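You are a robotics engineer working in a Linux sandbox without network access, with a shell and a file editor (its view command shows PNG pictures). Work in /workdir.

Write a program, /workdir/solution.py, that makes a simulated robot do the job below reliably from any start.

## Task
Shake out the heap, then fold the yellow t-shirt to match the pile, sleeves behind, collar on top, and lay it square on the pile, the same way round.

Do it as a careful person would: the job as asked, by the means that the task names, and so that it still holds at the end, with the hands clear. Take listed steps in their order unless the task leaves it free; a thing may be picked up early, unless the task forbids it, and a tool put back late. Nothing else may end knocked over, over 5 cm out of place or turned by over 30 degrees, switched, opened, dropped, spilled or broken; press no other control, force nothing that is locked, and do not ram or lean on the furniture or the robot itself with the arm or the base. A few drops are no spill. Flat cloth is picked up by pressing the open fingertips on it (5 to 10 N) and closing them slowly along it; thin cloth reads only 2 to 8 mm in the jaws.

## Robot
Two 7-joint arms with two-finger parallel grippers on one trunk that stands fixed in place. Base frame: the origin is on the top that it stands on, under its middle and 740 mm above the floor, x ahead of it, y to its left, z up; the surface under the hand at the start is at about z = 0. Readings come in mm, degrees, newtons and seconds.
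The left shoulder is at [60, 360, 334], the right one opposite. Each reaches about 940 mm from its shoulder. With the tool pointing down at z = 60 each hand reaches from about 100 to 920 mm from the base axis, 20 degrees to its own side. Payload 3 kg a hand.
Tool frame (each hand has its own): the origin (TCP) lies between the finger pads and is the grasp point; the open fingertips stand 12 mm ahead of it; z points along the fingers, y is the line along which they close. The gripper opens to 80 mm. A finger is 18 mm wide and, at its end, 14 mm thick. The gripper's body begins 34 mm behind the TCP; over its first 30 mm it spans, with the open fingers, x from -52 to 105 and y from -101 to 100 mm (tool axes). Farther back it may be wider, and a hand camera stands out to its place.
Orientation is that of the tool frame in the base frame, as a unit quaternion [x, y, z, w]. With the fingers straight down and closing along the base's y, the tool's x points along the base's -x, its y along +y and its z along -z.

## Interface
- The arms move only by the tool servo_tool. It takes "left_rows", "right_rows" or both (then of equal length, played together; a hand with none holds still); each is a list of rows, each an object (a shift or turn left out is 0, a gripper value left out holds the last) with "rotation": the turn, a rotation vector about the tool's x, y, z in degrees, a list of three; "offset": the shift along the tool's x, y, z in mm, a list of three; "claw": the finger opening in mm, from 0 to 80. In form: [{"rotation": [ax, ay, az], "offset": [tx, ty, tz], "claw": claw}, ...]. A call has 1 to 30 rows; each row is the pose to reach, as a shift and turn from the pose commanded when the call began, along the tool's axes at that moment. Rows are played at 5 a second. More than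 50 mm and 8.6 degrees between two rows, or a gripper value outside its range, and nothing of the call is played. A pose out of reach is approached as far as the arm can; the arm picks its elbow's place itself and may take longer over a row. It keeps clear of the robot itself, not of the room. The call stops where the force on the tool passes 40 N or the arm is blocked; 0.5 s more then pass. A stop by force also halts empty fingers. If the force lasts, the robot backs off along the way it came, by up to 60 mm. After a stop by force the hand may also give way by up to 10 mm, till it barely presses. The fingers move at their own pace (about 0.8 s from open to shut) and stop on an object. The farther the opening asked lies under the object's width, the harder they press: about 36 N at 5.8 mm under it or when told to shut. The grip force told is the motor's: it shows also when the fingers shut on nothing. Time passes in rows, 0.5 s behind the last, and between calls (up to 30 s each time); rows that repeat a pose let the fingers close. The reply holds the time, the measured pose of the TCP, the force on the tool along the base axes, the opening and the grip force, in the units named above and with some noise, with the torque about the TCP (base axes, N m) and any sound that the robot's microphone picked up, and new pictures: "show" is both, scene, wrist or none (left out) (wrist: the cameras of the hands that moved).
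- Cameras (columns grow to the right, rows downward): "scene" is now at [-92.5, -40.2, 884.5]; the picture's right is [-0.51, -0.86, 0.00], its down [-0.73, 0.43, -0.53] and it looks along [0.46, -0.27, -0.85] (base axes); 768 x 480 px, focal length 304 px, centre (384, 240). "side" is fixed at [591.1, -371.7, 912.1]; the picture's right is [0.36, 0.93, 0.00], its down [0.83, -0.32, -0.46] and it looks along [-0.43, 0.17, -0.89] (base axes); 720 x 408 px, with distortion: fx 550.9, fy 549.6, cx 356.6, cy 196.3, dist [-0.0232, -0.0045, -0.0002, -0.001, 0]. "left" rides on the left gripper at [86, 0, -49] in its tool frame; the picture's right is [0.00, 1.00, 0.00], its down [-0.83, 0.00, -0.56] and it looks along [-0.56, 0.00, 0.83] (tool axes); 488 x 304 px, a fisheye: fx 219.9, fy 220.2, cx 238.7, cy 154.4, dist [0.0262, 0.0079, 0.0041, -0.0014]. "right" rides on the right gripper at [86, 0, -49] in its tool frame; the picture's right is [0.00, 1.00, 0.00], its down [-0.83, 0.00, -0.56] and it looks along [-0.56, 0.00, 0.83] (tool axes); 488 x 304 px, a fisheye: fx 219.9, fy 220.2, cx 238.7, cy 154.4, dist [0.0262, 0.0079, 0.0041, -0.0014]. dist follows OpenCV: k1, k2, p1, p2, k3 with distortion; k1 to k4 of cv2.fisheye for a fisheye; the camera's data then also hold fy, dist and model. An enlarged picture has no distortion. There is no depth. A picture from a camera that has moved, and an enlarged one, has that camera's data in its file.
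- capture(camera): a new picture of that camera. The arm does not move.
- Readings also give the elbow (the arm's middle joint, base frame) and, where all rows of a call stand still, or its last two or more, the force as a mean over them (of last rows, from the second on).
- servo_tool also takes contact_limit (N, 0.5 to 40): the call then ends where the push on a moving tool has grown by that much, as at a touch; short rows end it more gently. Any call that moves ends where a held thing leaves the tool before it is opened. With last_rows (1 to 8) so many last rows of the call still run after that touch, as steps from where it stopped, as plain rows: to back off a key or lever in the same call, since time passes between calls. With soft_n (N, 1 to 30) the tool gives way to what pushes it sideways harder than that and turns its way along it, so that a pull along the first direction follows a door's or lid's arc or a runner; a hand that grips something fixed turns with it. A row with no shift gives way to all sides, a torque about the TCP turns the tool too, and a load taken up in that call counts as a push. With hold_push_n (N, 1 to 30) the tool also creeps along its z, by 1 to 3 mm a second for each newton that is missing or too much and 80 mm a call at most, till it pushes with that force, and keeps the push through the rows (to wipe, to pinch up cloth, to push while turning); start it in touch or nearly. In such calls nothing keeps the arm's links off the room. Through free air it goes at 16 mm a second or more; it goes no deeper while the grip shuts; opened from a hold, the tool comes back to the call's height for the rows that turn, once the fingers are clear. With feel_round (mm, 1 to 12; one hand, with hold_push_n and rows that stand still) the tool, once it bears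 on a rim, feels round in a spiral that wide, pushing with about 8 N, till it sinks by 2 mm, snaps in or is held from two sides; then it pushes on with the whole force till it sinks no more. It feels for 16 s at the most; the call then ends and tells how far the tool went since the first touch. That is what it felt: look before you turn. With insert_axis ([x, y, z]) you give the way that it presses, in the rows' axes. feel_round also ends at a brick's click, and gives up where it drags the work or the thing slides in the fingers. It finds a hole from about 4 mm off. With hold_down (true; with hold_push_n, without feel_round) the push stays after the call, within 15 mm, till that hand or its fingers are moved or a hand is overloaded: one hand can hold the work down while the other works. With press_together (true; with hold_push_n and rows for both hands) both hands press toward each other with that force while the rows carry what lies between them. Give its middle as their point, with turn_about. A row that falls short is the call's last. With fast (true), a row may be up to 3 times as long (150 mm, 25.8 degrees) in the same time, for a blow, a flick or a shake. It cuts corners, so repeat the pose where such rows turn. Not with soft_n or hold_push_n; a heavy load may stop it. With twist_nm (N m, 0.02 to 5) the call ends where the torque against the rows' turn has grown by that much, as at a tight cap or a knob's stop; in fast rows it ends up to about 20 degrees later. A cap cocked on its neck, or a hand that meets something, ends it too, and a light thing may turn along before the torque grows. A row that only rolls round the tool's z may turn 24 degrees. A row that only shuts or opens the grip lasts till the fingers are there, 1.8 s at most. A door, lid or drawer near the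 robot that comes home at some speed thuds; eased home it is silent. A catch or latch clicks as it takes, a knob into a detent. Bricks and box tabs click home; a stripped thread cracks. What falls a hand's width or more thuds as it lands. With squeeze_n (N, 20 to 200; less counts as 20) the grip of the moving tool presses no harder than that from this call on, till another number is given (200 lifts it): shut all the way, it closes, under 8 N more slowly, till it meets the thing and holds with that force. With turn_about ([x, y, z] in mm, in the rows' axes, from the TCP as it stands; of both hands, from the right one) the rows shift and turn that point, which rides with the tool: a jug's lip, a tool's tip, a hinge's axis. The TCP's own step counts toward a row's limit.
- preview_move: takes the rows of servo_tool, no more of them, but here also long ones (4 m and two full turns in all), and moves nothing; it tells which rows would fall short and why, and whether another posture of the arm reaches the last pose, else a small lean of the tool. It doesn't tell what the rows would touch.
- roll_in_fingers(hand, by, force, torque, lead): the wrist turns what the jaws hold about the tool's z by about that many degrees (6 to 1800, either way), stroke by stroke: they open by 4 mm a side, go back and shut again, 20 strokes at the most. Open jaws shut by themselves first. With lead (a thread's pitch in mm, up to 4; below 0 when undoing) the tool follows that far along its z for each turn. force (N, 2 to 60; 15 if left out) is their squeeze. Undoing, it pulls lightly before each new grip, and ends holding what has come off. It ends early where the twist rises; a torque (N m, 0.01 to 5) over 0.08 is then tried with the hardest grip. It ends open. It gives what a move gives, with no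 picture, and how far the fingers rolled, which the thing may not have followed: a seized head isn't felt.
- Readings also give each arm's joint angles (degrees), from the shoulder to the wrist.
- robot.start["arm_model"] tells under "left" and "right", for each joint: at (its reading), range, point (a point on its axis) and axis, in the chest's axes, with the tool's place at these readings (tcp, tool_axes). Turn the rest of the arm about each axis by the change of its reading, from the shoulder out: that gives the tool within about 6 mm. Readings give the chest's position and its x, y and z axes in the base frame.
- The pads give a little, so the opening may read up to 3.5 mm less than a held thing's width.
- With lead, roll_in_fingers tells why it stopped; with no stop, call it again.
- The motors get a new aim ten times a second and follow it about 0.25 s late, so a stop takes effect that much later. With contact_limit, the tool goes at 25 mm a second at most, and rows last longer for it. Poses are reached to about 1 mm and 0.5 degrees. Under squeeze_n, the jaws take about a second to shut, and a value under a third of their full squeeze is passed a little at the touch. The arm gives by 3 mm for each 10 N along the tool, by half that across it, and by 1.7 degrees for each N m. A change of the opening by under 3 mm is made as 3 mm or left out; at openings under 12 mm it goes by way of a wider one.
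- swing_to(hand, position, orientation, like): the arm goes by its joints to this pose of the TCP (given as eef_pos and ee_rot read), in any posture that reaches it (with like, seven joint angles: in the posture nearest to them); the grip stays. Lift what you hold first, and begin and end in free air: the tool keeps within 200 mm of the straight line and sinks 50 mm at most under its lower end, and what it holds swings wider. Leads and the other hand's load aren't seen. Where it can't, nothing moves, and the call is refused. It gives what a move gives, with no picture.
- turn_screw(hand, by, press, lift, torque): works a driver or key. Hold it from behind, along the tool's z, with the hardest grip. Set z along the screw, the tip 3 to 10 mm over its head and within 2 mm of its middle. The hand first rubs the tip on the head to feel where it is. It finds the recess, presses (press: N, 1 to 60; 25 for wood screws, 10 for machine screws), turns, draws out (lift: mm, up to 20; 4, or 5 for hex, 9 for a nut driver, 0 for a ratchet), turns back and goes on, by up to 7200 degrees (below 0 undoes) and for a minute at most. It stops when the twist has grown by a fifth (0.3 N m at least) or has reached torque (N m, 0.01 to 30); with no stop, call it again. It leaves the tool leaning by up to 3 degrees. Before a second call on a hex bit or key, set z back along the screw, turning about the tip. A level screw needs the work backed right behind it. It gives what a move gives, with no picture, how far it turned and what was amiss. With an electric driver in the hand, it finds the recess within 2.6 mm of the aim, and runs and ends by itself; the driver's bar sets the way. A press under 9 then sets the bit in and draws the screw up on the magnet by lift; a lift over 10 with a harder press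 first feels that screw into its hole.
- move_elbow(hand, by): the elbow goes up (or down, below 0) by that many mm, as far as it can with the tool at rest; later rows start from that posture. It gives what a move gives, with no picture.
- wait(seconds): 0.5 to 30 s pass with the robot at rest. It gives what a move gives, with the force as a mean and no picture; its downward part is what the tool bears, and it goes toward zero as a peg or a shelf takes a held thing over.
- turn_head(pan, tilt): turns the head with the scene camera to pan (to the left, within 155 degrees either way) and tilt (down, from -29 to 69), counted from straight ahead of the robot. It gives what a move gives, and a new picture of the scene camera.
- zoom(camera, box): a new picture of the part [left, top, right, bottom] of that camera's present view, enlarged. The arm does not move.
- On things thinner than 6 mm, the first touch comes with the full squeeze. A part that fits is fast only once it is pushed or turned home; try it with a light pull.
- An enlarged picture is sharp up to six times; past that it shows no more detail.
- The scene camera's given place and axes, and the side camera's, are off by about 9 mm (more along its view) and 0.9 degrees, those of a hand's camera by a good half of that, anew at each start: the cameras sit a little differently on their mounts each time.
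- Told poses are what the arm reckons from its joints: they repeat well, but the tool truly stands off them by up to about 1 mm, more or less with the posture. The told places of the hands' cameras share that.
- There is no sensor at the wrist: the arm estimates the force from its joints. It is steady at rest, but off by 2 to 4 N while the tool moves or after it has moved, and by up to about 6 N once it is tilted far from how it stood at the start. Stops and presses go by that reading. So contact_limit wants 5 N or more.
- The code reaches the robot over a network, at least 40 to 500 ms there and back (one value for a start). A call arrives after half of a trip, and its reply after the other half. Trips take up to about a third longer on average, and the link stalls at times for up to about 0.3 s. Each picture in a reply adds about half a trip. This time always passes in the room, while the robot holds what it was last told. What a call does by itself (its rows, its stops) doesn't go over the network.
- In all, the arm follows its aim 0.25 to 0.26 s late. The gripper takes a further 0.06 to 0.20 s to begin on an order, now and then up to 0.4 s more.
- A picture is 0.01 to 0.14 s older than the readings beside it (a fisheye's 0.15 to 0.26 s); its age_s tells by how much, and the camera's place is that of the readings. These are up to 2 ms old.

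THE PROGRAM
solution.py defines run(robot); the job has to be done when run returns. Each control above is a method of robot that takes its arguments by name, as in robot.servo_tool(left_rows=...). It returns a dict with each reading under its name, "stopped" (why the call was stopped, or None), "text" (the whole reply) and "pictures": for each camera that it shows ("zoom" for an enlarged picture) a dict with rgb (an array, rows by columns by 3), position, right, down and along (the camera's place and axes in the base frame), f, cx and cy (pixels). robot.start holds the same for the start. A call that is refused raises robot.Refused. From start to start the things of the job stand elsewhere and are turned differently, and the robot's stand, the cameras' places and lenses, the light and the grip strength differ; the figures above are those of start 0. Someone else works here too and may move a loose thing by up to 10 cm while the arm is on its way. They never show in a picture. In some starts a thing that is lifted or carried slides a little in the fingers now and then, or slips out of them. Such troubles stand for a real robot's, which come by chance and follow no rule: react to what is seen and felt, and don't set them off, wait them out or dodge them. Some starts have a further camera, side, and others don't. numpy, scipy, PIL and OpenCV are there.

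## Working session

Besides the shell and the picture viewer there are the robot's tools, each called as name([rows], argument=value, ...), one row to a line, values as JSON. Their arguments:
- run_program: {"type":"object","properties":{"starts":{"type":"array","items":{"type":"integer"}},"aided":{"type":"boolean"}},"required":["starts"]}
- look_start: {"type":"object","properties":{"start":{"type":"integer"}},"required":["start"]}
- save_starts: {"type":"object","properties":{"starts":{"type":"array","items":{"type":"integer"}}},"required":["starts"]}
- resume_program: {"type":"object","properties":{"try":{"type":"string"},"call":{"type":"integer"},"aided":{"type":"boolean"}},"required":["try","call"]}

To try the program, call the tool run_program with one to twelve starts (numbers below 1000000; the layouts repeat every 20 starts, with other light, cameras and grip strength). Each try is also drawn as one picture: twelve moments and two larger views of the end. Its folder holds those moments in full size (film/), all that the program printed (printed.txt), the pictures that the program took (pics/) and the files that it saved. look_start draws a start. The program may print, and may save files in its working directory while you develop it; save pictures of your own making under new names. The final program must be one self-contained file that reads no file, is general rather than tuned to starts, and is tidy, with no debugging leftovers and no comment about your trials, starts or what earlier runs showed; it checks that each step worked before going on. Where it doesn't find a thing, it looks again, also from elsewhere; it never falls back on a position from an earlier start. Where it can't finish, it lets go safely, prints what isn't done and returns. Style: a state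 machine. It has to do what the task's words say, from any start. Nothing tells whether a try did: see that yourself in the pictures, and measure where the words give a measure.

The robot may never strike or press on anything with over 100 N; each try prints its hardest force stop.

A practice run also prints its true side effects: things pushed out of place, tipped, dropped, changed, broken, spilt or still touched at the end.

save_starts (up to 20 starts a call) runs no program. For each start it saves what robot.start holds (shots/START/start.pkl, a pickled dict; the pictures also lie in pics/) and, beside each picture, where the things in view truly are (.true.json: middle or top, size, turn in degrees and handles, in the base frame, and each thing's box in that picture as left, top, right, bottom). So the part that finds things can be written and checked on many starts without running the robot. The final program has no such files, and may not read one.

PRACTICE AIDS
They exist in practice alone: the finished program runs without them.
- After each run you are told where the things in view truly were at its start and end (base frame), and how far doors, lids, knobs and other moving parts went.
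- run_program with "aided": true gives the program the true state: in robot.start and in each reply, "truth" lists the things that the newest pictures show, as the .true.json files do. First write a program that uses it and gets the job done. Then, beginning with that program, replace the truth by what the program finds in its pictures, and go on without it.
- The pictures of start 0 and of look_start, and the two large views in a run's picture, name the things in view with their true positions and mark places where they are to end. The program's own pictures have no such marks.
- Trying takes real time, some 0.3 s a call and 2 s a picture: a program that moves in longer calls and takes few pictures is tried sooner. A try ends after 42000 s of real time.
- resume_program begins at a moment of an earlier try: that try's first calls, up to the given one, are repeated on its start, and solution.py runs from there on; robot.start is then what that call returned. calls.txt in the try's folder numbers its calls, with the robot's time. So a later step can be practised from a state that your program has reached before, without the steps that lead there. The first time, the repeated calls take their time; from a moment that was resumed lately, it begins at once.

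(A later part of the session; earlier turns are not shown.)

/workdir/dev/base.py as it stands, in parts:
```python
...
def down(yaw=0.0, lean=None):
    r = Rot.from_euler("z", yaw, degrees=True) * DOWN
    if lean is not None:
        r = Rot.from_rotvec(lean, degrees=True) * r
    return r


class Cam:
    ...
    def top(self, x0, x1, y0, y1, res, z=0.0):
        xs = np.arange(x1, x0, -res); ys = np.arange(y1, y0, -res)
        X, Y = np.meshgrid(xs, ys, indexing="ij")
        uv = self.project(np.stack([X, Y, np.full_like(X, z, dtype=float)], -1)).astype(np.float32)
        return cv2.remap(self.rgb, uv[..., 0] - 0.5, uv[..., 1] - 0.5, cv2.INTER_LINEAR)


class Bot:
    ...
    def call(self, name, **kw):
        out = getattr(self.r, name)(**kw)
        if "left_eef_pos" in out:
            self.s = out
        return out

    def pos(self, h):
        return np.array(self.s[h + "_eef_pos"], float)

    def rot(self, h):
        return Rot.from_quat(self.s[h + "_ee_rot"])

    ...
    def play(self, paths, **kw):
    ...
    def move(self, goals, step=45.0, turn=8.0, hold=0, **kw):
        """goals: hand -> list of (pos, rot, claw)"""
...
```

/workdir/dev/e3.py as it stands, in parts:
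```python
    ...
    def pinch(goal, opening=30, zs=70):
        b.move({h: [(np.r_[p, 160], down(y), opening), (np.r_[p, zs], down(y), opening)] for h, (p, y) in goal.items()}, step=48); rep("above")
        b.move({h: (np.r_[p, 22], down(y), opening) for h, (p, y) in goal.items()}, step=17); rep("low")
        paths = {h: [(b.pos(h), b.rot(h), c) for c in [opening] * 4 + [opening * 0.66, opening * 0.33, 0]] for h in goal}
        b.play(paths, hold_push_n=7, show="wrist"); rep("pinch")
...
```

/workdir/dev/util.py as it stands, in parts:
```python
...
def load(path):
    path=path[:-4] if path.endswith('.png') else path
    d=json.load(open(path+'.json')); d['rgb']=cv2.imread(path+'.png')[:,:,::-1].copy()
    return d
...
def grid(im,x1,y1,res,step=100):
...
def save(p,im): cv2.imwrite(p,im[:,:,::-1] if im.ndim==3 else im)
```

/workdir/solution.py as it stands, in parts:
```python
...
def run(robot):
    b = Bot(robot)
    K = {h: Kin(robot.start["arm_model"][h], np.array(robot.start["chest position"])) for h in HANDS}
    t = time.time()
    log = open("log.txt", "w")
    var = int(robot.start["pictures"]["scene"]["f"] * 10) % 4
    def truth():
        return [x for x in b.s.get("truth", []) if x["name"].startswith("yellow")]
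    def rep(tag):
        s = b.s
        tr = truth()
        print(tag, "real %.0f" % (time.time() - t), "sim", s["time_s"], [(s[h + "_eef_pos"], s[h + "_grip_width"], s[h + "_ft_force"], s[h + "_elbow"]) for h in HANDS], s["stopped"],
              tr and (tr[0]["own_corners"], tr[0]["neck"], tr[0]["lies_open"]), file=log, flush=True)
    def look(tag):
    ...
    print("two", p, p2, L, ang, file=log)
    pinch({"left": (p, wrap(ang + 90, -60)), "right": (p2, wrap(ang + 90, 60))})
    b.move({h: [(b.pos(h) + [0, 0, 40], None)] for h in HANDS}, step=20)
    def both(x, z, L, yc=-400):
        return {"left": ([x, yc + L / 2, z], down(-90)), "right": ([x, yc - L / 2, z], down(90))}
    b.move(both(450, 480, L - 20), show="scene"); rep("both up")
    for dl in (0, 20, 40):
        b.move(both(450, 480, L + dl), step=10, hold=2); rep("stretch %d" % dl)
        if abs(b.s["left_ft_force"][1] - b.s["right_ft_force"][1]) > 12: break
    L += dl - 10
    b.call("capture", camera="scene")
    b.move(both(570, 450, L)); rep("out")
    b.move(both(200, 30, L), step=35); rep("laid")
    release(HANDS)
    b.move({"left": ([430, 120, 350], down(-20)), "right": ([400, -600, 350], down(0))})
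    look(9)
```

```bash
cd /workdir; ls -lt --time-style=full-iso runs | head; ls runs/004_start0; cut -c1-330 runs/004_start0/log.txt
```

```text
total 36
drwxr-xr-x 4 agent agent 4096 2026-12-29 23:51:05.169847715 +0000 004_start6
drwxr-xr-x 4 agent agent 4096 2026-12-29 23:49:59.017845298 +0000 004_start0
drwxr-xr-x 4 agent agent 4096 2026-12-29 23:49:48.013844895 +0000 004_start15
drwxr-xr-x 4 agent agent 4096 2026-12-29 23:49:19.829843865 +0000 004_start3
drwxr-xr-x 4 agent agent 4096 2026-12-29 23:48:26.357841911 +0000 004_start14
drwxr-xr-x 4 agent agent 4096 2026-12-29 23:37:51.893818722 +0000 004_start1
drwxr-xr-x 4 agent agent 4096 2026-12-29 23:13:28.897765250 +0000 003_start0
drwxr-xr-x 4 agent agent 4096 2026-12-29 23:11:30.049760907 +0000 003_start1
drwxr-xr-x 4 agent agent 4096 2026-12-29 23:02:26.889741055 +0000 002_start0
calls.txt
film
film.png
log.txt
pics
printed.txt
solution.py
top_0.png
top_1.png
top_2.png
top_9.png
swing real 13 sim 4.5 [([430.0, 120.1, 349.5], 80.1, [2.1, -1.2, -0.1], [35.1, 368.0, 660.0]), ([430.1, -399.9, 540.2], 80.1, [-0.1, 0.3, 1.0], [94.1, -360.9, 659.0])] None ([[355.0, -401.0, 1.0], [347.0, -329.0, 1.0], [449.0, -273.0, 1.0], [274.0, -377.0, 1.0]], [373.0, -238.0, 5.0], 0.21)
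pick [ 437.39808426 -269.05323323] [-0.99032277 -0.13878333] -82.02255116405334
above real 40 sim 8.6 [([430.0, 120.1, 349.6], 80.1, [1.4, -1.4, -1.3], [33.9, 368.0, 660.1]), ([434.8, -270.6, 68.7], 29.7, [-2.0, 1.7, -0.2], [195.1, -354.9, 630.9])] None ([[355.0, -401.0, 1.0], [347.0, -329.0, 1.0], [449.0, -273.0, 1.0], [274.0, -377.0, 1.0]], [373.0, -238.0, 5.0], 0.21)
low real 92 sim 10.0 [([429.9, 120.1, 349.5], 80.1, [1.1, -1.9, -0.5], [33.9, 368.0, 660.1]), ([437.6, -269.7, 22.0], 29.7, [-0.3, 0.9, 1.6], [243.0, -338.1, 603.1])] None ([[355.0, -401.0, 2.0], [347.0, -329.0, 1.0], [451.0, -272.0, 1.0], [274.0, -377.0, 1.0]], [375.0, -237.0, 5.0], 0.21)
pinch real 407 sim 17.4 [([429.9, 120.1, 349.5], 80.1, [1.0, -2.0, -0.5], [35.0, 368.1, 660.0]), ([438.1, -269.6, 16.8], 2.8, [-0.7, 0.4, 7.3], [249.1, -334.9, 599.1])] None ([[355.0, -401.0, 2.0], [355.0, -326.0, 1.0], [440.0, -271.0, 1.0], [274.0, -377.0, 1.0]], [377.0, -234.0, 4.0], 0.21)
lifted real 580 sim 24.1 [([429.9, 120.1, 349.5], 80.1, [1.0, -1.6, 0.0], [35.0, 368.1, 660.0]), ([269.9, -129.9, 660.4], 2.4, [1.1, 0.6, -1.4], [-41.1, -397.9, 641.9])] None ([[298.0, -170.0, 199.0], [266.0, -82.0, 352.0], [267.0, -105.0, 633.0], [217.0, -112.0, 205.0]], [304.0, -120.0, 411.0], 0.1)
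shaken real 623 sim 26.7 [([429.9, 120.1, 349.5], 80.1, [-0.2, -1.0, 0.5], [35.0, 368.1, 660.0]), ([270.7, -129.9, 659.7], 2.4, [-0.4, 0.4, 0.0], [-41.1, -397.9, 641.9])] None ([[296.0, -168.0, 192.0], [274.0, -94.0, 348.0], [263.0, -109.0, 631.0], [229.0, -128.0, 199.0]], [311.0, -125.0, 409.0], 0.09)
dragged real 715 sim 32.1 [([430.0, 120.0, 349.5], 80.1, [0.0, -1.2, 1.2], [35.0, 368.1, 660.0]), ([557.4, -669.3, 38.5], 2.4, [0.1, 2.1, 0.1], [311.0, -418.0, 535.0])] None ([[403.0, -361.0, 2.0], [472.0, -407.0, 10.0], [553.0, -651.0, 28.0], [361.0, -304.0, 1.0]], [493.0, -481.0, 2.0], 0.36)
released real 765 sim 35.2 [([429.9, 120.0, 349.5], 80.1, [0.1, -0.7, 0.7], [35.0, 367.9, 660.1]), ([557.8, -668.8, 189.0], 49.7, [0.7, 0.6, 0.6], [237.0, -398.1, 605.9])] None ([[403.0, -361.0, 2.0], [471.0, -407.0, 10.0], [557.0, -649.0, 16.0], [361.0, -304.0, 1.0]], [492.0, -480.0, 2.0], 0.37)
swing real 771 sim 38.1 [([429.9, 120.1, 349.5], 80.1, [0.0, -1.1, 0.8], [33.9, 368.0, 660.0]), ([429.8, -400.3, 540.2], 49.7, [-0.5, -0.5, 0.0], [94.0, -363.9, 659.1])] None ([[403.0, -361.0, 2.0], [471.0, -407.0, 10.0], [557.0, -649.0, 16.0], [361.0, -304.0, 1.0]], [492.0, -480.0, 2.0], 0.37)
pick [ 364.84219512 -308.24250225] [ 0.73646341 -0.67647738] -42.56898221438354
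above real 781 sim 41.8 [([430.1, 120.1, 349.6], 80.1, [0.9, -1.5, 1.5], [35.0, 367.9, 660.0]), ([363.9, -306.8, 70.7], 29.7, [-0.5, 1.4, 0.1], [149.1, -348.2, 648.0])] None ([[403.0, -361.0, 2.0], [471.0, -407.0, 10.0], [557.0, -649.0, 16.0], [361.0, -304.0, 1.0]], [492.0, -480.0, 2.0], 0.37)
low real 793 sim 43.2 [([429.9, 120.1, 349.5], 80.1, [0.8, -0.5, 1.9], [33.9, 367.9, 659.8]), ([365.2, -308.2, 21.2], 29.7, [0.3, -0.1, 0.9], [224.1, -346.0, 616.0])] None ([[403.0, -361.0, 1.0], [471.0, -407.0, 10.0], [557.0, -649.0, 16.0], [361.0, -305.0, 1.0]], [492.0, -480.0, 2.0], 0.38)
pinch real 918 sim 50.8 [([429.9, 120.1, 349.5], 80.1, [0.7, -0.2, 1.8], [33.9, 367.9, 659.8]), ([365.6, -308.4, 15.3], 3.8, [-0.1, -0.3, 7.0], [232.0, -339.9, 610.9])] None ([[403.0, -361.0, 1.0], [470.0, -405.0, 10.0], [557.0, -649.0, 16.0], [363.0, -300.0, 1.0]], [492.0, -479.0, 2.0], 0.37)
lifted real 1016 sim 56.3 [([430.0, 120.0, 349.5], 80.1, [0.2, -0.1, 1.7], [34.8, 367.9, 659.9]), ([269.0, -129.8, 660.4], 3.8, [2.0, 0.5, -2.0], [-54.0, -379.1, 639.0])] None ([[273.0, -16.0, 359.0], [251.0, -144.0, 182.0], [292.0, -95.0, 234.0], [260.0, -130.0, 639.0]], [254.0, -67.0, 442.0], 0.13)
shaken real 1061 sim 58.9 [([430.0, 120.1, 349.6], 80.1, [-0.2, -1.7, 1.3], [34.1, 368.0, 660.2]), ([269.3, -130.2, 660.2], 3.8, [0.5, 0.7, -0.8], [-54.9, -376.9, 639.1])] None ([[294.0, -25.0, 355.0], [261.0, -165.0, 178.0], [275.0, -126.0, 225.0], [261.0, -130.0, 639.0]], [285.0, -66.0, 433.0], 0.11)
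dragged real 1150 sim 64.2 [([429.8, 119.8, 349.7], 80.1, [-0.2, -1.6, 1.1], [34.1, 368.0, 660.2]), ([558.9, -669.4, 39.7], 3.8, [-0.7, 1.7, 0.7], [299.1, -440.1, 542.0])] None ([[509.0, -381.0, 9.0], [358.0, -356.0, 2.0], [383.0, -329.0, 16.0], [552.0, -664.0, 20.0]], [539.0, -467.0, 2.0], 0.35)
released real 1205 sim 67.5 [([429.8, 119.8, 349.5], 80.1, [-0.2, -2.2, 0.9], [35.0, 368.1, 659.9]), ([558.8, -669.0, 188.9], 50.4, [0.6, 0.3, 0.8], [226.0, -417.1, 610.1])] None ([[509.0, -380.0, 9.0], [358.0, -355.0, 2.0], [383.0, -329.0, 16.0], [547.0, -660.0, 14.0]], [539.0, -465.0, 2.0], 0.36)
swing real 1219 sim 70.5 [([429.8, 119.8, 349.5], 80.1, [0.1, -2.3, 1.1], [34.1, 367.9, 660.1]), ([430.1, -399.6, 539.7], 50.4, [0.4, 1.3, 1.5], [95.1, -364.0, 659.0])] None ([[509.0, -380.0, 9.0], [358.0, -355.0, 2.0], [383.0, -329.0, 16.0], [547.0, -660.0, 14.0]], [539.0, -465.0, 2.0], 0.36)
two [ 389.35604435 -342.92488093] [ 569.7874464  -660.02209104] 364.8371301073469 27.474431626277124
above real 1230 sim 75.4 [([389.4, -342.2, 69.5], 29.7, [0.5, -0.9, 3.1], [220.0, 83.9, 405.0]), ([570.0, -660.0, 70.5], 30.4, [0.6, 1.8, 0.2], [273.9, -456.2, 560.9])] None ([[509.0, -380.0, 9.0], [358.0, -355.0, 2.0], [383.0, -329.0, 16.0], [547.0, -660.0, 14.0]], [539.0, -465.0, 2.0], 0.36)
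low real 1245 sim 77.0 [([389.4, -342.2, 21.6], 29.7, [0.6, -0.1, 2.7], [220.9, 77.9, 371.2]), ([569.8, -659.9, 21.8], 30.4, [2.2, 0.0, 1.8], [295.0, -468.1, 534.0])] None ([[509.0, -380.0, 9.0], [359.0, -356.0, 1.0], [379.0, -329.0, 16.0], [546.0, -666.0, 4.0]], [539.0, -466.0, 2.0], 0.36)
pinch real 1438 sim 84.6 [([389.1, -343.8, 17.1], 3.1, [0.5, -0.4, 7.7], [221.1, 78.0, 365.9]), ([571.0, -660.5, 18.8], 3.1, [1.9, 0.2, 7.0], [296.0, -470.0, 531.1])] None ([[511.0, -382.0, 9.0], [370.0, -352.0, 1.0], [381.0, -329.0, 15.0], [552.0, -664.0, 3.0]], [540.0, -468.0, 2.0], 0.34)
both up real 1543 sim 89.3 [([448.2, -226.9, 480.6], 3.1, [1.3, -1.4, 0.7], [213.9, 161.0, 543.0]), ([450.6, -570.5, 480.4], 2.8, [1.3, 0.5, 0.7], [17.9, -362.0, 657.9])] None ([[502.0, -306.0, 390.0], [387.0, -229.0, 231.0], [447.0, -209.0, 478.0], [443.0, -562.0, 450.0]], [507.0, -393.0, 369.0], 0.22)
stretch 0 real 1567 sim 91.1 [([450.4, -217.5, 479.8], 3.1, [-0.7, -1.7, 1.4], [211.9, 173.9, 554.9]), ([450.1, -582.7, 479.7], 2.8, [0.3, 0.4, 0.1], [23.2, -365.0, 658.9])] None ([[502.0, -308.0, 397.0], [389.0, -229.0, 232.0], [449.0, -200.0, 478.0], [443.0, -573.0, 450.0]], [505.0, -396.0, 382.0], 0.23)
stretch 20 real 1592 sim 92.6 [([449.7, -208.6, 479.7], 3.1, [0.5, -2.0, 1.0], [207.9, 186.3, 567.1]), ([449.4, -592.1, 479.8], 2.8, [2.2, 0.5, -1.0], [26.9, -366.9, 658.9])] None ([[501.0, -309.0, 408.0], [389.0, -234.0, 233.0], [449.0, -191.0, 477.0], [442.0, -582.0, 450.0]], [501.0, -399.0, 395.0], 0.22)
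stretch 40 real 1620 sim 94.2 [([450.5, -197.5, 480.1], 3.1, [0.8, -2.0, -0.2], [205.0, 196.1, 576.0]), ([450.8, -603.4, 479.6], 2.8, [0.7, 2.3, -0.1], [32.0, -370.0, 659.0])] None ([[399.0, -397.0, 210.0], [464.0, -244.0, 157.0], [449.0, -179.0, 478.0], [442.0, -594.0, 450.0]], [485.0, -403.0, 401.0], 0.22)
out real 1650 sim 96.4 [([519.4, -199.7, 461.9], 3.1, [0.8, -1.5, 0.3], [245.0, 138.1, 484.9]), ([530.8, -598.6, 460.6], 2.8, [-0.9, 0.9, -0.4], [98.1, -386.9, 657.0])] None ([[555.0, -554.0, 112.0], [526.0, -240.0, 137.0], [518.0, -182.0, 459.0], [522.0, -590.0, 430.0]], [569.0, -402.0, 379.0], 0.19)
laid real 1722 sim 101.7 [([200.9, -201.2, 30.0], 3.1, [0.5, -0.1, 0.1], [169.0, 132.8, 541.9]), ([198.3, -597.5, 31.4], 2.8, [0.0, 2.0, 0.3], [184.2, -454.0, 621.1])] None ([[442.0, -548.0, 3.0], [415.0, -245.0, 6.0], [200.0, -183.0, 27.0], [192.0, -593.0, 3.0]], [276.0, -404.0, 18.0], 0.57)
released real 1754 sim 104.7 [([200.4, -201.5, 67.5], 50.0, [-0.2, -0.9, 0.9], [163.0, 151.0, 563.0]), ([198.7, -597.5, 61.2], 50.0, [0.7, 2.0, 0.6], [141.9, -414.9, 645.0])] None ([[442.0, -548.0, 3.0], [415.0, -245.0, 6.0], [195.0, -178.0, 16.0], [198.0, -604.0, 8.0]], [279.0, -403.0, 14.0], 0.57)
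swing real 1767 sim 113.3 [([429.0, 120.1, 350.5], 50.0, [0.9, -0.2, 2.3], [35.0, 371.9, 658.9]), ([429.7, -400.6, 540.4], 50.0, [-0.2, 1.0, 0.4], [94.3, -364.1, 659.0])] None ([[442.0, -548.0, 3.0], [415.0, -245.0, 6.0], [195.0, -178.0, 16.0], [198.0, -604.0, 8.0]], [279.0, -403.0, 14.0], 0.57)
```

```bash
cd /workdir
python3 -c "
from dev.util import *
import os
rows=[]
for s in (0,1,3,6,14,15):
    r=[]
    for k in (1,2,3,9):
        p=f'runs/004_start{s}/top_{k}.png'
        r.append(cv2.imread(p)[20:280,20:380] if os.path.exists(p) else np.zeros((260,360,3),np.uint8))
    rows.append(np.hstack(r))
cv2.imwrite('pics/t.png',np.vstack(rows))
"; for s in 1 14; do cut -c1-260 runs/004_start$s/log.txt | grep -E "pinch|stopped|pick|two|lifted" ; done; cat runs/004_start0/calls.txt | tr '\n' ';'
```

```text
pick [ 416.71075493 -250.64834588] [-0.67418646 -0.73856118] -42.39100632039509
pinch real 297 sim 11.4 [([430.3, 120.4, 350.1], 80.1, [0.1, 0.4, -0.7], [33.9, 365.8, 660.0]), ([417.3, -251.3, 23.3], 4.2, [-0.2, 0.4, 7.0], [239.0, -337.3, 605.9])] None ([[417.0, -333.0, 1.0], [367.0, -352.0, 2.0], [256.0, -336.0, 1.0], [419.0, -265.0, 0.0
lifted real 448 sim 16.2 [([430.3, 120.4, 350.1], 80.1, [0.5, 1.0, -0.4], [33.9, 365.8, 660.0]), ([269.4, -129.2, 659.5], 3.9, [3.5, -1.5, -1.2], [-58.1, -371.0, 638.0])] None ([[212.0, -80.0, 378.0], [285.0, -155.0, 245.0], [232.0, -180.0, 287.0], [275.0, -95
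pick [ 414.3136517 -422.7165379] [ 0.43849932 -0.89873152] -63.991829026520314
pinch real 729 sim 33.7 [([430.3, 120.5, 350.1], 80.1, [0.5, 1.6, -0.1], [33.9, 366.0, 659.9]), ([415.5, -423.2, 18.8], 3.4, [-0.9, 0.5, 7.4], [235.8, -394.2, 607.1])] None ([[415.0, -451.0, 40.0], [450.0, -405.0, 2.0], [367.0, -433.0, 1.0], [590.0, -614.0, 15
lifted real 817 sim 38.9 [([430.3, 120.4, 350.1], 80.1, [0.7, 1.4, 0.2], [33.9, 366.0, 659.9]), ([269.6, -131.7, 661.6], 3.4, [0.0, 0.2, -2.8], [-46.1, -391.1, 641.0])] None ([[262.0, -51.0, 381.0], [227.0, -138.0, 569.0], [210.0, -147.0, 434.0], [347.0, -98.0
two [ 481.60083264 -360.14843119] [ 565.18022839 -685.12137333] 335.5486976778824 14.439160732628466
pinch real 978 sim 56.3 [([477.2, -331.2, 149.4], 0.0, [0.1, 0.9, 1.3], [230.1, 81.2, 342.1]), ([564.9, -685.1, 115.6], 0.0, [0.7, -0.6, 0.0], [254.1, -454.9, 579.0])] None ([[518.0, -406.0, 20.0], [488.0, -640.0, 2.0], [438.0, -546.0, 1.0], [483.0, -354.0, 1.
pick [ 412.68416836 -249.29057759] [-0.68143215 -0.73188129] -42.95565798573426
pinch real 285 sim 12.2 [([429.6, 119.9, 349.8], 79.9, [1.7, -1.2, -0.2], [34.8, 368.1, 660.2]), ([412.1, -250.0, 24.4], 6.3, [0.5, -1.7, 7.3], [236.1, -336.9, 608.0])] None ([[417.0, -333.0, 1.0], [367.0, -352.0, 2.0], [256.0, -336.0, 1.0], [420.0, -264.0, 1.
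lifted real 467 sim 17.7 [([429.6, 119.8, 349.8], 79.9, [1.9, -0.8, 0.1], [34.8, 368.1, 660.2]), ([268.4, -129.1, 659.7], 5.8, [1.2, -0.3, -1.1], [-57.8, -372.9, 638.2])] None ([[242.0, -59.0, 375.0], [292.0, -158.0, 244.0], [230.0, -184.0, 290.0], [268.0, -88
pick [ 373.33811368 -440.83890669] [ 0.68669748 -0.72694331] -46.630749399881154
pinch real 813 sim 40.7 [([429.6, 119.9, 349.8], 79.9, [1.9, -0.1, -0.6], [35.0, 368.0, 660.0]), ([373.9, -440.7, 16.5], 8.1, [0.1, -0.1, 6.8], [228.9, -400.8, 611.0])] None ([[459.0, -444.0, 63.0], [458.0, -428.0, 2.0], [361.0, -431.0, 1.0], [578.0, -612.0, 2
lifted real 927 sim 46.6 [([429.6, 119.8, 349.8], 79.9, [1.8, -0.3, 0.0], [35.0, 367.9, 660.0]), ([269.2, -130.1, 659.9], 4.0, [1.9, 1.0, 0.0], [-39.9, -398.7, 641.9])] None ([[302.0, -95.0, 222.0], [311.0, -37.0, 394.0], [256.0, -138.0, 645.0], [252.0, -124.0
pick [ 369.925052   -354.16764817] [ 0.54204782 -0.84034764] 32.82315180285545
pinch real 1141 sim 64.9 [([429.5, 119.7, 349.8], 79.9, [2.2, -0.1, 0.0], [34.0, 368.0, 660.2]), ([371.9, -354.2, 15.1], 7.7, [2.4, -1.5, 2.9], [233.0, -355.3, 611.0])] stopped in row 6 (right hand): the force on the tool passed its limit at 65 N (the readings
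lifted real 1173 sim 70.0 [([429.5, 119.7, 349.8], 79.9, [2.2, -0.2, 0.9], [34.0, 368.2, 660.1]), ([271.2, -130.9, 660.1], 9.0, [2.0, 0.2, -1.9], [-46.0, -392.0, 641.0])] None ([[425.0, -319.0, 2.0], [569.0, -426.0, 12.0], [590.0, -708.0, 12.0], [367.0, -331.0
two [ 371.60484521 -352.83822393] [ 584.18063128 -684.58918545] 394.0141689031329 30.46554491945986
pinch real 1332 sim 92.2 [([372.0, -354.5, 15.4], 3.2, [1.0, 2.6, 7.1], [212.9, 72.9, 360.9]), ([585.7, -685.0, 17.3], 3.8, [2.0, 2.1, 5.9], [299.1, -485.0, 518.0])] None ([[425.0, -319.0, 2.0], [569.0, -426.0, 12.0], [590.0, -712.0, 3.0], [360.0, -330.0, 1.0]
1 1.7 s servo_tool;2 4.5 s swing_to;3 4.8 s zoom;4 8.6 s servo_tool;5 10.0 s servo_tool;6 17.4 s servo_tool;7 18.9 s servo_tool;8 24.1 s servo_tool;9 26.7 s servo_tool;10 32.1 s servo_tool;11 33.6 s servo_tool;12 35.2 s servo_tool;13 38.1 s swing_to;14 38.4 s zoom;15 41.8 s servo_tool;16 43.2 s servo_tool;17 50.8 s servo_tool;18 52.2 s servo_tool;19 56.3 s servo_tool;20 58.9 s servo_tool;21 64.2 s servo_tool;22 65.8 s servo_tool;23 67.5 s servo_tool;24 70.5 s swing_to;25 70.8 s zoom;26 75.4 s servo_tool;27 77.0 s servo_tool;28 84.6 s servo_tool;29 86.1 s servo_tool;30 89.3 s servo_tool;31 91.1 s servo_tool;32 92.6 s servo_tool;33 94.2 s servo_tool;34 94.6 s capture;35 96.4 s servo_tool;36 101.7 s servo_tool;37 103.1 s servo_tool;38 104.7 s servo_tool;39 108.7 s servo_tool;40 113.3 s swing_to;41 113.6 s zoom;
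```

View /workdir/pics/t.png

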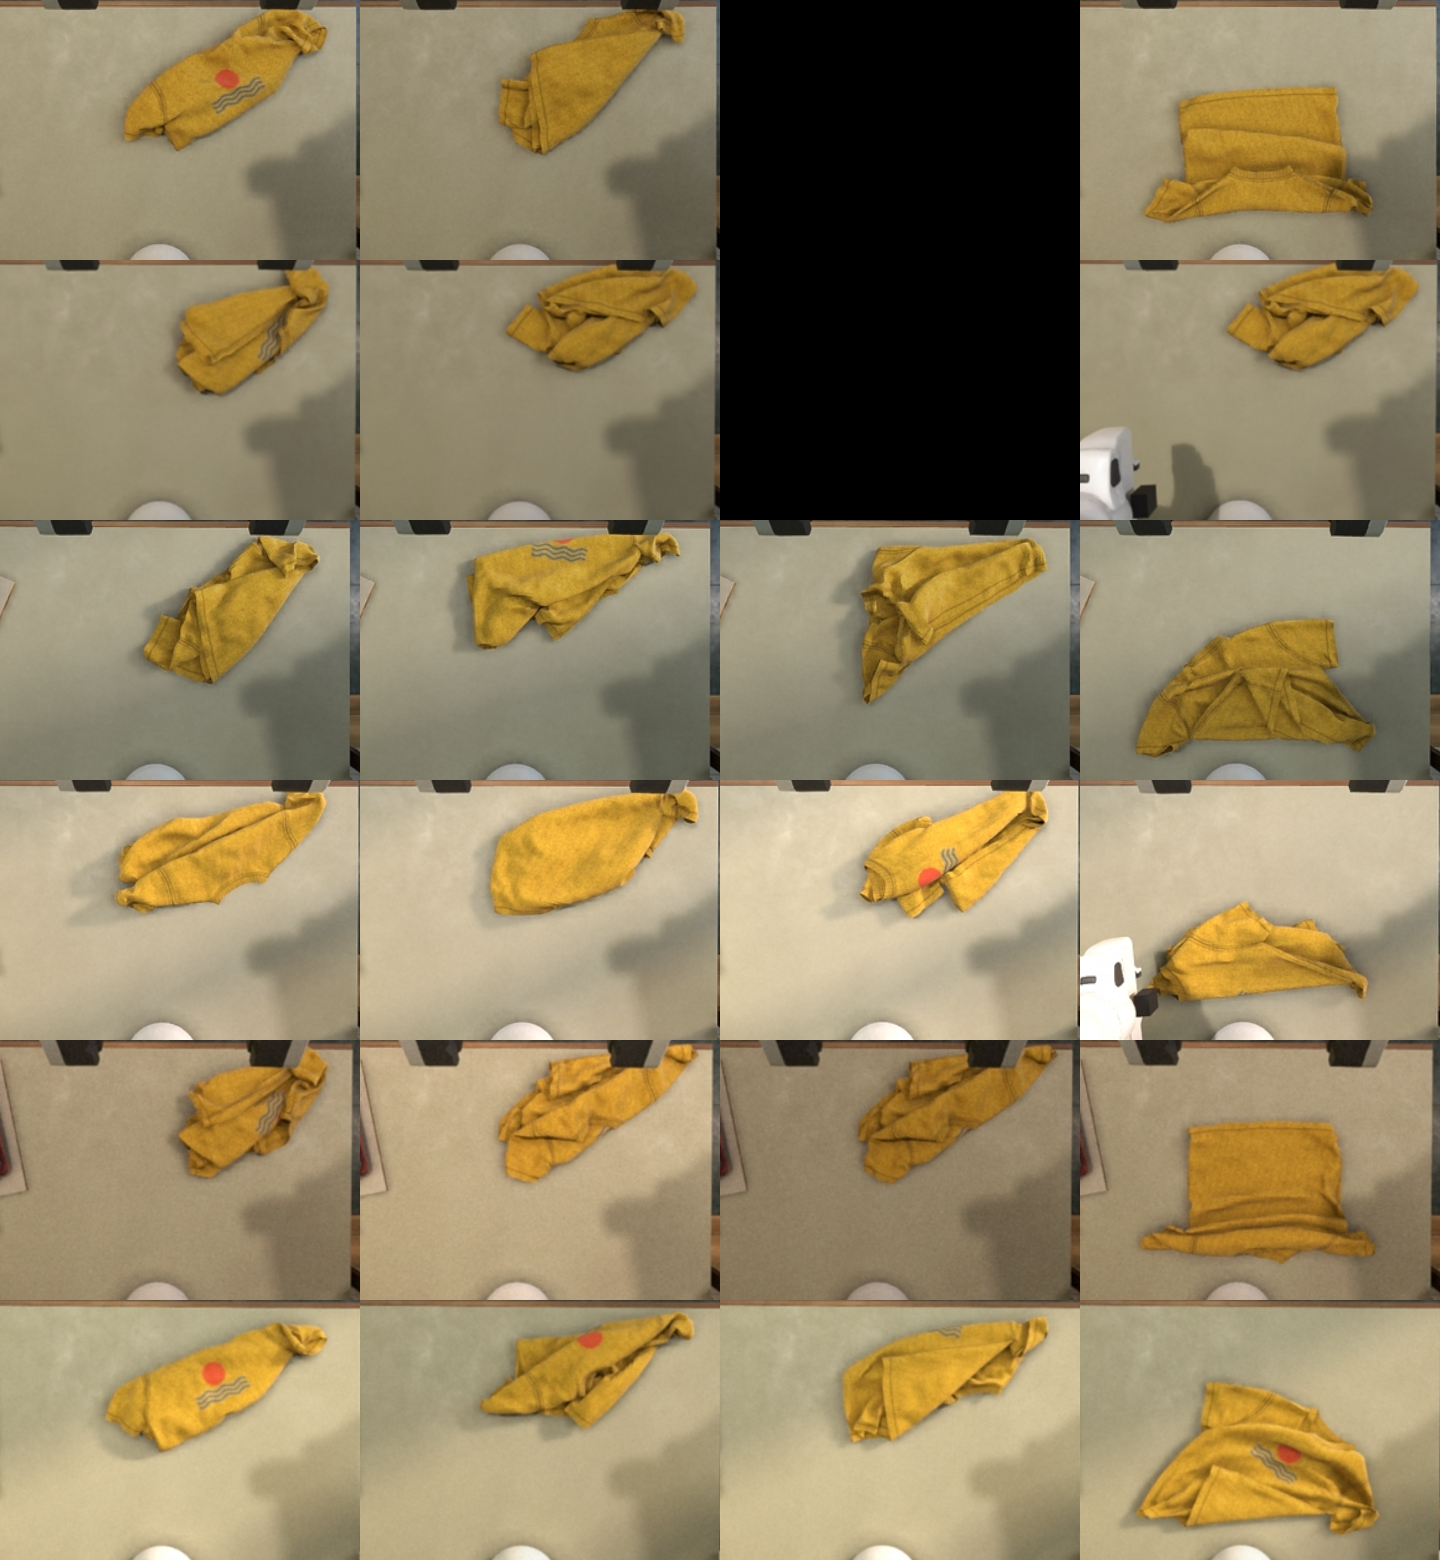

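```bash
cd /workdir
python3 -c "
from dev.util import *
import glob
ims=[]
T={3:[[170.0, -594.0, 4.0], [280.0, -450.0, 29.0], [165.0, -162.0, 1.0], [414.0, -543.0, 1.0],[365.0, -298.0, 3.0]],15:[[191.0, -152.0, 2.0], [292.0, -303.0, 12.0], [188.0, -594.0, 22.0], [444.0, -302.0, 1.0],[359.0, -540.0, 2.0]]}
for s in (3,15):
    p=sorted(glob.glob(f'runs/004_start{s}/pics/*zoom.png'))[-1]
    d=load(p); print({k:(v.shape if k=='rgb' else v) for k,v in d.items()})
    im=Cam(d).top(120,480,-660,-120,0.75,3)
    for q in T[s]: cv2.circle(im,(int((-120-q[1])/.75),int((480-q[0])/.75)),3,(255,0,255),-1)
    ims.append(grid(im,480,-120,.75,50))
save('pics/t.png',np.hstack(ims))
"
```

```text
{'position': [385.3, -399.8, 628.2], 'right': [0.0014, 1.0, 0.0009], 'down': [1.0, -0.0014, 0.0027], 'along': [0.0027, 0.0009, -1.0], 'f': 252.1, 'cx': 241.0, 'cy': 268.9, 'age_s': 0.221, 'rgb': (488, 488, 3)}
{'position': [385.8, -400.9, 628.5], 'right': [0.003, 1.0, -0.001], 'down': [1.0, -0.0029, 0.0043], 'along': [0.0043, -0.001, -1.0], 'f': 252.1, 'cx': 241.0, 'cy': 268.9, 'age_s': 0.203, 'rgb': (488, 488, 3)}
```

View /workdir/pics/t.png

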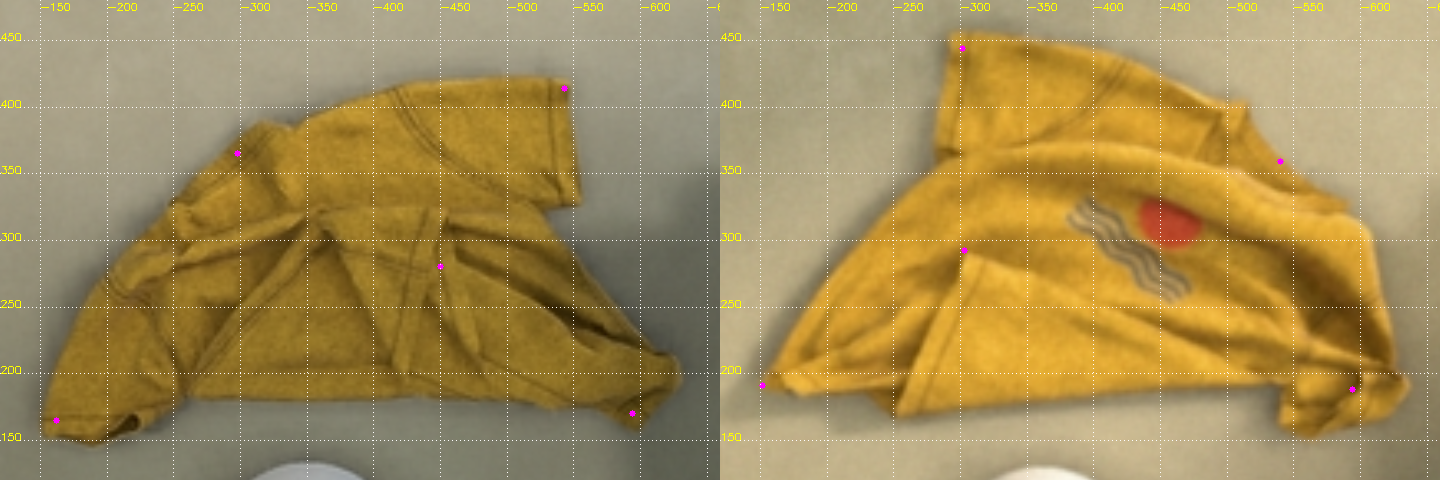

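```bash
cd /workdir
cat > dev/e4.py <<'EOF'

def run(robot):
    b = Bot(robot)
    log = open("log.txt", "w")
    def pv(goals):
        kw = {}
        for h, g in goals.items():
            kw[h + "_rows"] = b.rows(h, [(np.array(p, float), r, None) for p, r in g])
        o = robot.preview_move(**kw)
        print({h: [list(p) for p, r in g][-1] for h, g in goals.items()}, "=>", o["text"].replace("\n", " | ")[:420], file=log, flush=True)
        return o
    o = b.move({"left": ([430, 120, 350], down(-20)), "right": ([430, -480, 300], down(0))}, step=140, turn=24, fast=True)
    print(o["text"], file=log)
    o = pv({"right": [([400, -360, 100], down(0)), ([400, -360, 20], down(0))]})
    print({k: v for k, v in o.items() if k != "truth"}, file=log)
    for x in (320, 290, 260, 230):
        pv({"right": [([420, -360, 100], down(0)), ([x, -360, 16], down(0))]})
    for p in ([230, -545], [200, -520], [200, -200], [230, -250]):
        pv({"right": [([420, -360, 100], down(0)), (p + [16], down(0))]})
    for x in (270, 240, 210):
        pv({"right": [([420, -360, 100], down(0)), ([x, -360, 25], down(0, [0, 30, 0]))]})
    for p in ([520, -260], [540, -280], [560, -290]):
        pv({"left": [([430, -100, 100], down(-55)), (p + [16], down(-90))]})
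    def pair(l, yl, r, yr, ll=None, lr=None):
        pv({"left": [(l + [150], down(yl, ll)), (l + [16], down(yl, ll))], "right": [(r + [150], down(yr, lr)), (r + [16], down(yr, lr))]})
    pair([245, -135], 0, [405, -135], 0)
    pair([245, -135], 0, [405, -135], 179)
    pair([245, -135], 0, [405, -135], 179, [0, -12, 0], [0, 12, 0])
    pair([405, -135], -179, [245, -135], 0)
    pair([300, -330], 0, [460, -330], 179, [0, -12, 0], [0, 12, 0])
    pair([485, -320], -179, [325, -320], 0)
    pair([200, -120], 0, [500, -190], 0)
    pair([200, -200], 0, [500, -220], 0)
    pair([330, 170], -90, [330, 20], 90)
    pair([400, -180], -90, [400, -330], 90)
    pair([200, -240], -90, [250, -540], 90)
    for box in ([150, 80, 330, 200], [200, 100, 290, 190], [0, 0, 488, 304]):
        o = b.call("zoom", camera="right", box=box)
        print(box, o["text"], {k: (v.shape if k == "rgb" else v) for k, v in o["pictures"]["zoom"].items() if k in ("f", "rgb")}, file=log)
    b.move({"right": ([500, -600, 24], down(0), 30)})
    t0 = b.s["time_s"]
    o = b.play({"right": [(b.pos("right"), b.rot("right"), 30)] * 5}, hold_push_n=6); print(t0, o["text"], file=log)
    o = b.play({"right": [(b.pos("right"), b.rot("right"), 0)]}, hold_push_n=6); print(o["time_s"], o["right_eef_pos"], o["right_grip_width"], o["right_ft_force"], file=log)
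EOF
cat dev/base.py dev/e4.py > solution.py
```

```text
(no output)
```

run_program(starts=[0])

```text
start 0: the program ran to its end; ended at 18 s after 33 calls; force stops 0; side effects: none; picture: runs/005_start0/film.png
truly, at the start (base frame, mm): yellow t-shirt middle [351.0, -322.0, 32.0], its own corners (two of the hem, then the upper outer ends) [[355.0, -401.0, 1.0], [347.0, -329.0, 1.0], [449.0, -273.0, 1.0], [274.0, -377.0, 1.0]], the middle of its top edge [373.0, -238.0, 5.0], 21% lying open; folded teal t-shirt middle [420.0, 117.0, 39.0], turned 103.0 degrees; folded red t-shirt middle [409.0, 105.0, 18.0], turned 100.0 degrees; clothes board middle [416.0, 112.0, 4.0], turned 102.0 degrees
truly, at the end (base frame, mm): yellow t-shirt middle [351.0, -322.0, 32.0], its own corners (two of the hem, then the upper outer ends) [[355.0, -401.0, 1.0], [347.0, -329.0, 1.0], [449.0, -273.0, 1.0], [274.0, -377.0, 1.0]], the middle of its top edge [373.0, -238.0, 5.0], 21% lying open; folded teal t-shirt middle [420.0, 117.0, 39.0], turned 103.0 degrees; folded red t-shirt middle [409.0, 105.0, 18.0], turned 100.0 degrees; clothes board middle [416.0, 112.0, 4.0], turned 102.0 degrees
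```

```bash
cd /workdir; grep -vE "^(left|right)_(torque|grasp|ee_rot|joint)|^chest|^head" runs/005_start0/log.txt
```

```text
time_s: 1.9
left_eef_pos: [429.4, 119.8, 349.8]
left_ft_force: [0.6, -0.8, 1.0]
left_grip_width: 80.1
left_elbow: [33.9, 367.9, 659.0]
right_eef_pos: [429.6, -481.4, 299.9]
right_ft_force: [0.5, 0.9, -0.2]
right_grip_width: 80.1
right_elbow: [3.0, -330.0, 653.9]
left joints allow a turn about the tool's z of: [230.0, -110.0]
right joints allow a turn about the tool's z of: [180.0, -240.0]
{'right': [400, -360, 20]} => every row is in reach
{'stopped': None, 'text': 'every row is in reach', 'every row is in reach': '', 'pictures': {}}
{'right': [320, -360, 16]} => every row is in reach
{'right': [290, -360, 16]} => every row is in reach
{'right': [260, -360, 16]} => right hand would fall short: row 2 (row 2: the arm would meet the robot's body; short by 14.0 mm and 0.0 degrees; no clear posture reaches the last pose from here; it does with the tool turned by [-11.0, 11.0, 0.0] degrees about the base axes)
{'right': [230, -360, 16]} => right hand would fall short: row 2 (row 2: the arm would meet the robot's body; short by 47.0 mm and 0.0 degrees; no clear posture reaches the last pose from here; it does with the tool turned by [0.0, 30.0, 0.0] degrees about the base axes)
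{'right': [230, -545, 16]} => every row is in reach
{'right': [200, -520, 16]} => every row is in reach
{'right': [200, -200, 16]} => every row is in reach
{'right': [230, -250, 16]} => every row is in reach
{'right': [270, -360, 25]} => every row is in reach
{'right': [240, -360, 25]} => every row is in reach
{'right': [210, -360, 25]} => right hand would fall short: row 2 (row 2: the arm would meet the robot's body; short by 20.0 mm and 3.0 degrees; no clear posture reaches the last pose from here; it does with the tool turned by [-9.0, 11.0, 5.0] degrees about the base axes)
{'left': [520, -260, 16]} => every row is in reach
{'left': [540, -280, 16]} => every row is in reach
{'left': [560, -290, 16]} => left hand would fall short: row 2 (row 2: the arm is stretched; short by 22.0 mm and 3.0 degrees; no clear posture reaches the last pose from here)
{'left': [245, -135, 16], 'right': [405, -135, 16]} => right hand would fall short: row 1 (row 1: the arm would meet the other arm; short by 10.0 mm and 0.0 degrees; another posture of the arm reaches the last pose)
{'left': [245, -135, 16], 'right': [405, -135, 16]} => left hand would fall short: row 1 (row 1: the arm would meet the other arm; short by 81.0 mm and 5.0 degrees; another posture of the arm reaches the last pose)
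{'left': [245, -135, 16], 'right': [405, -135, 16]} => every row is in reach
{'left': [405, -135, 16], 'right': [245, -135, 16]} => every row is in reach
{'left': [300, -330, 16], 'right': [460, -330, 16]} => every row is in reach
{'left': [485, -320, 16], 'right': [325, -320, 16]} => left hand would fall short: row 1 (row 1: the arm would meet the other arm; short by 18.0 mm and 6.0 degrees; no clear posture reaches the last pose from here; it does with the tool turned by [-21.0, -22.0, 0.0] degrees about the base axes) | right hand would fall short: row 1 (row 1: the arm would meet the robot's body; short by 16.0 mm and 0.0 degrees; another posture of the arm reaches the last pose)
{'left': [200, -120, 16], 'right': [500, -190, 16]} => every row is in reach
{'left': [200, -200, 16], 'right': [500, -220, 16]} => every row is in reach
{'left': [330, 170, 16], 'right': [330, 20, 16]} => every row is in reach
{'left': [400, -180, 16], 'right': [400, -330, 16]} => every row is in reach
{'left': [200, -240, 16], 'right': [250, -540, 16]} => right hand would fall short: row 1, 2 (row 1: the arm would meet the robot's body; short by 26.0 mm and 10.0 degrees; another posture of the arm reaches the last pose)
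[150, 80, 330, 200] 2.47 times; it has an f, cx and cy of its own {'f': 544.2, 'rgb': (488, 488, 3)}
[200, 100, 290, 190] 5.24 times; it has an f, cx and cy of its own {'f': 1153.0, 'rgb': (488, 488, 3)}
[0, 0, 488, 304] 0.52 times; it has an f, cx and cy of its own {'f': 113.8, 'rgb': (488, 488, 3)}
14.1 time_s: 16.0
left_eef_pos: [430.1, 119.5, 349.8]
left_ft_force: [0.8, -0.2, 0.0]
left_mean force: [0.82, -0.22, 0.04]
left_grip_width: 80.1
left_elbow: [35.1, 368.0, 659.9]
right_eef_pos: [499.0, -599.4, 12.7]
right_ft_force: [0.8, 1.6, -0.4]
right_mean force: [0.35, 1.13, 0.27]
right_grip_width: 29.7
right_elbow: [262.0, -468.0, 566.9]
right joints allow a turn about the tool's z of: [190.0, -220.0]
17.4 [499.0, -599.4, 12.5] 0.0 [-0.1, 2.2, 2.4]
```

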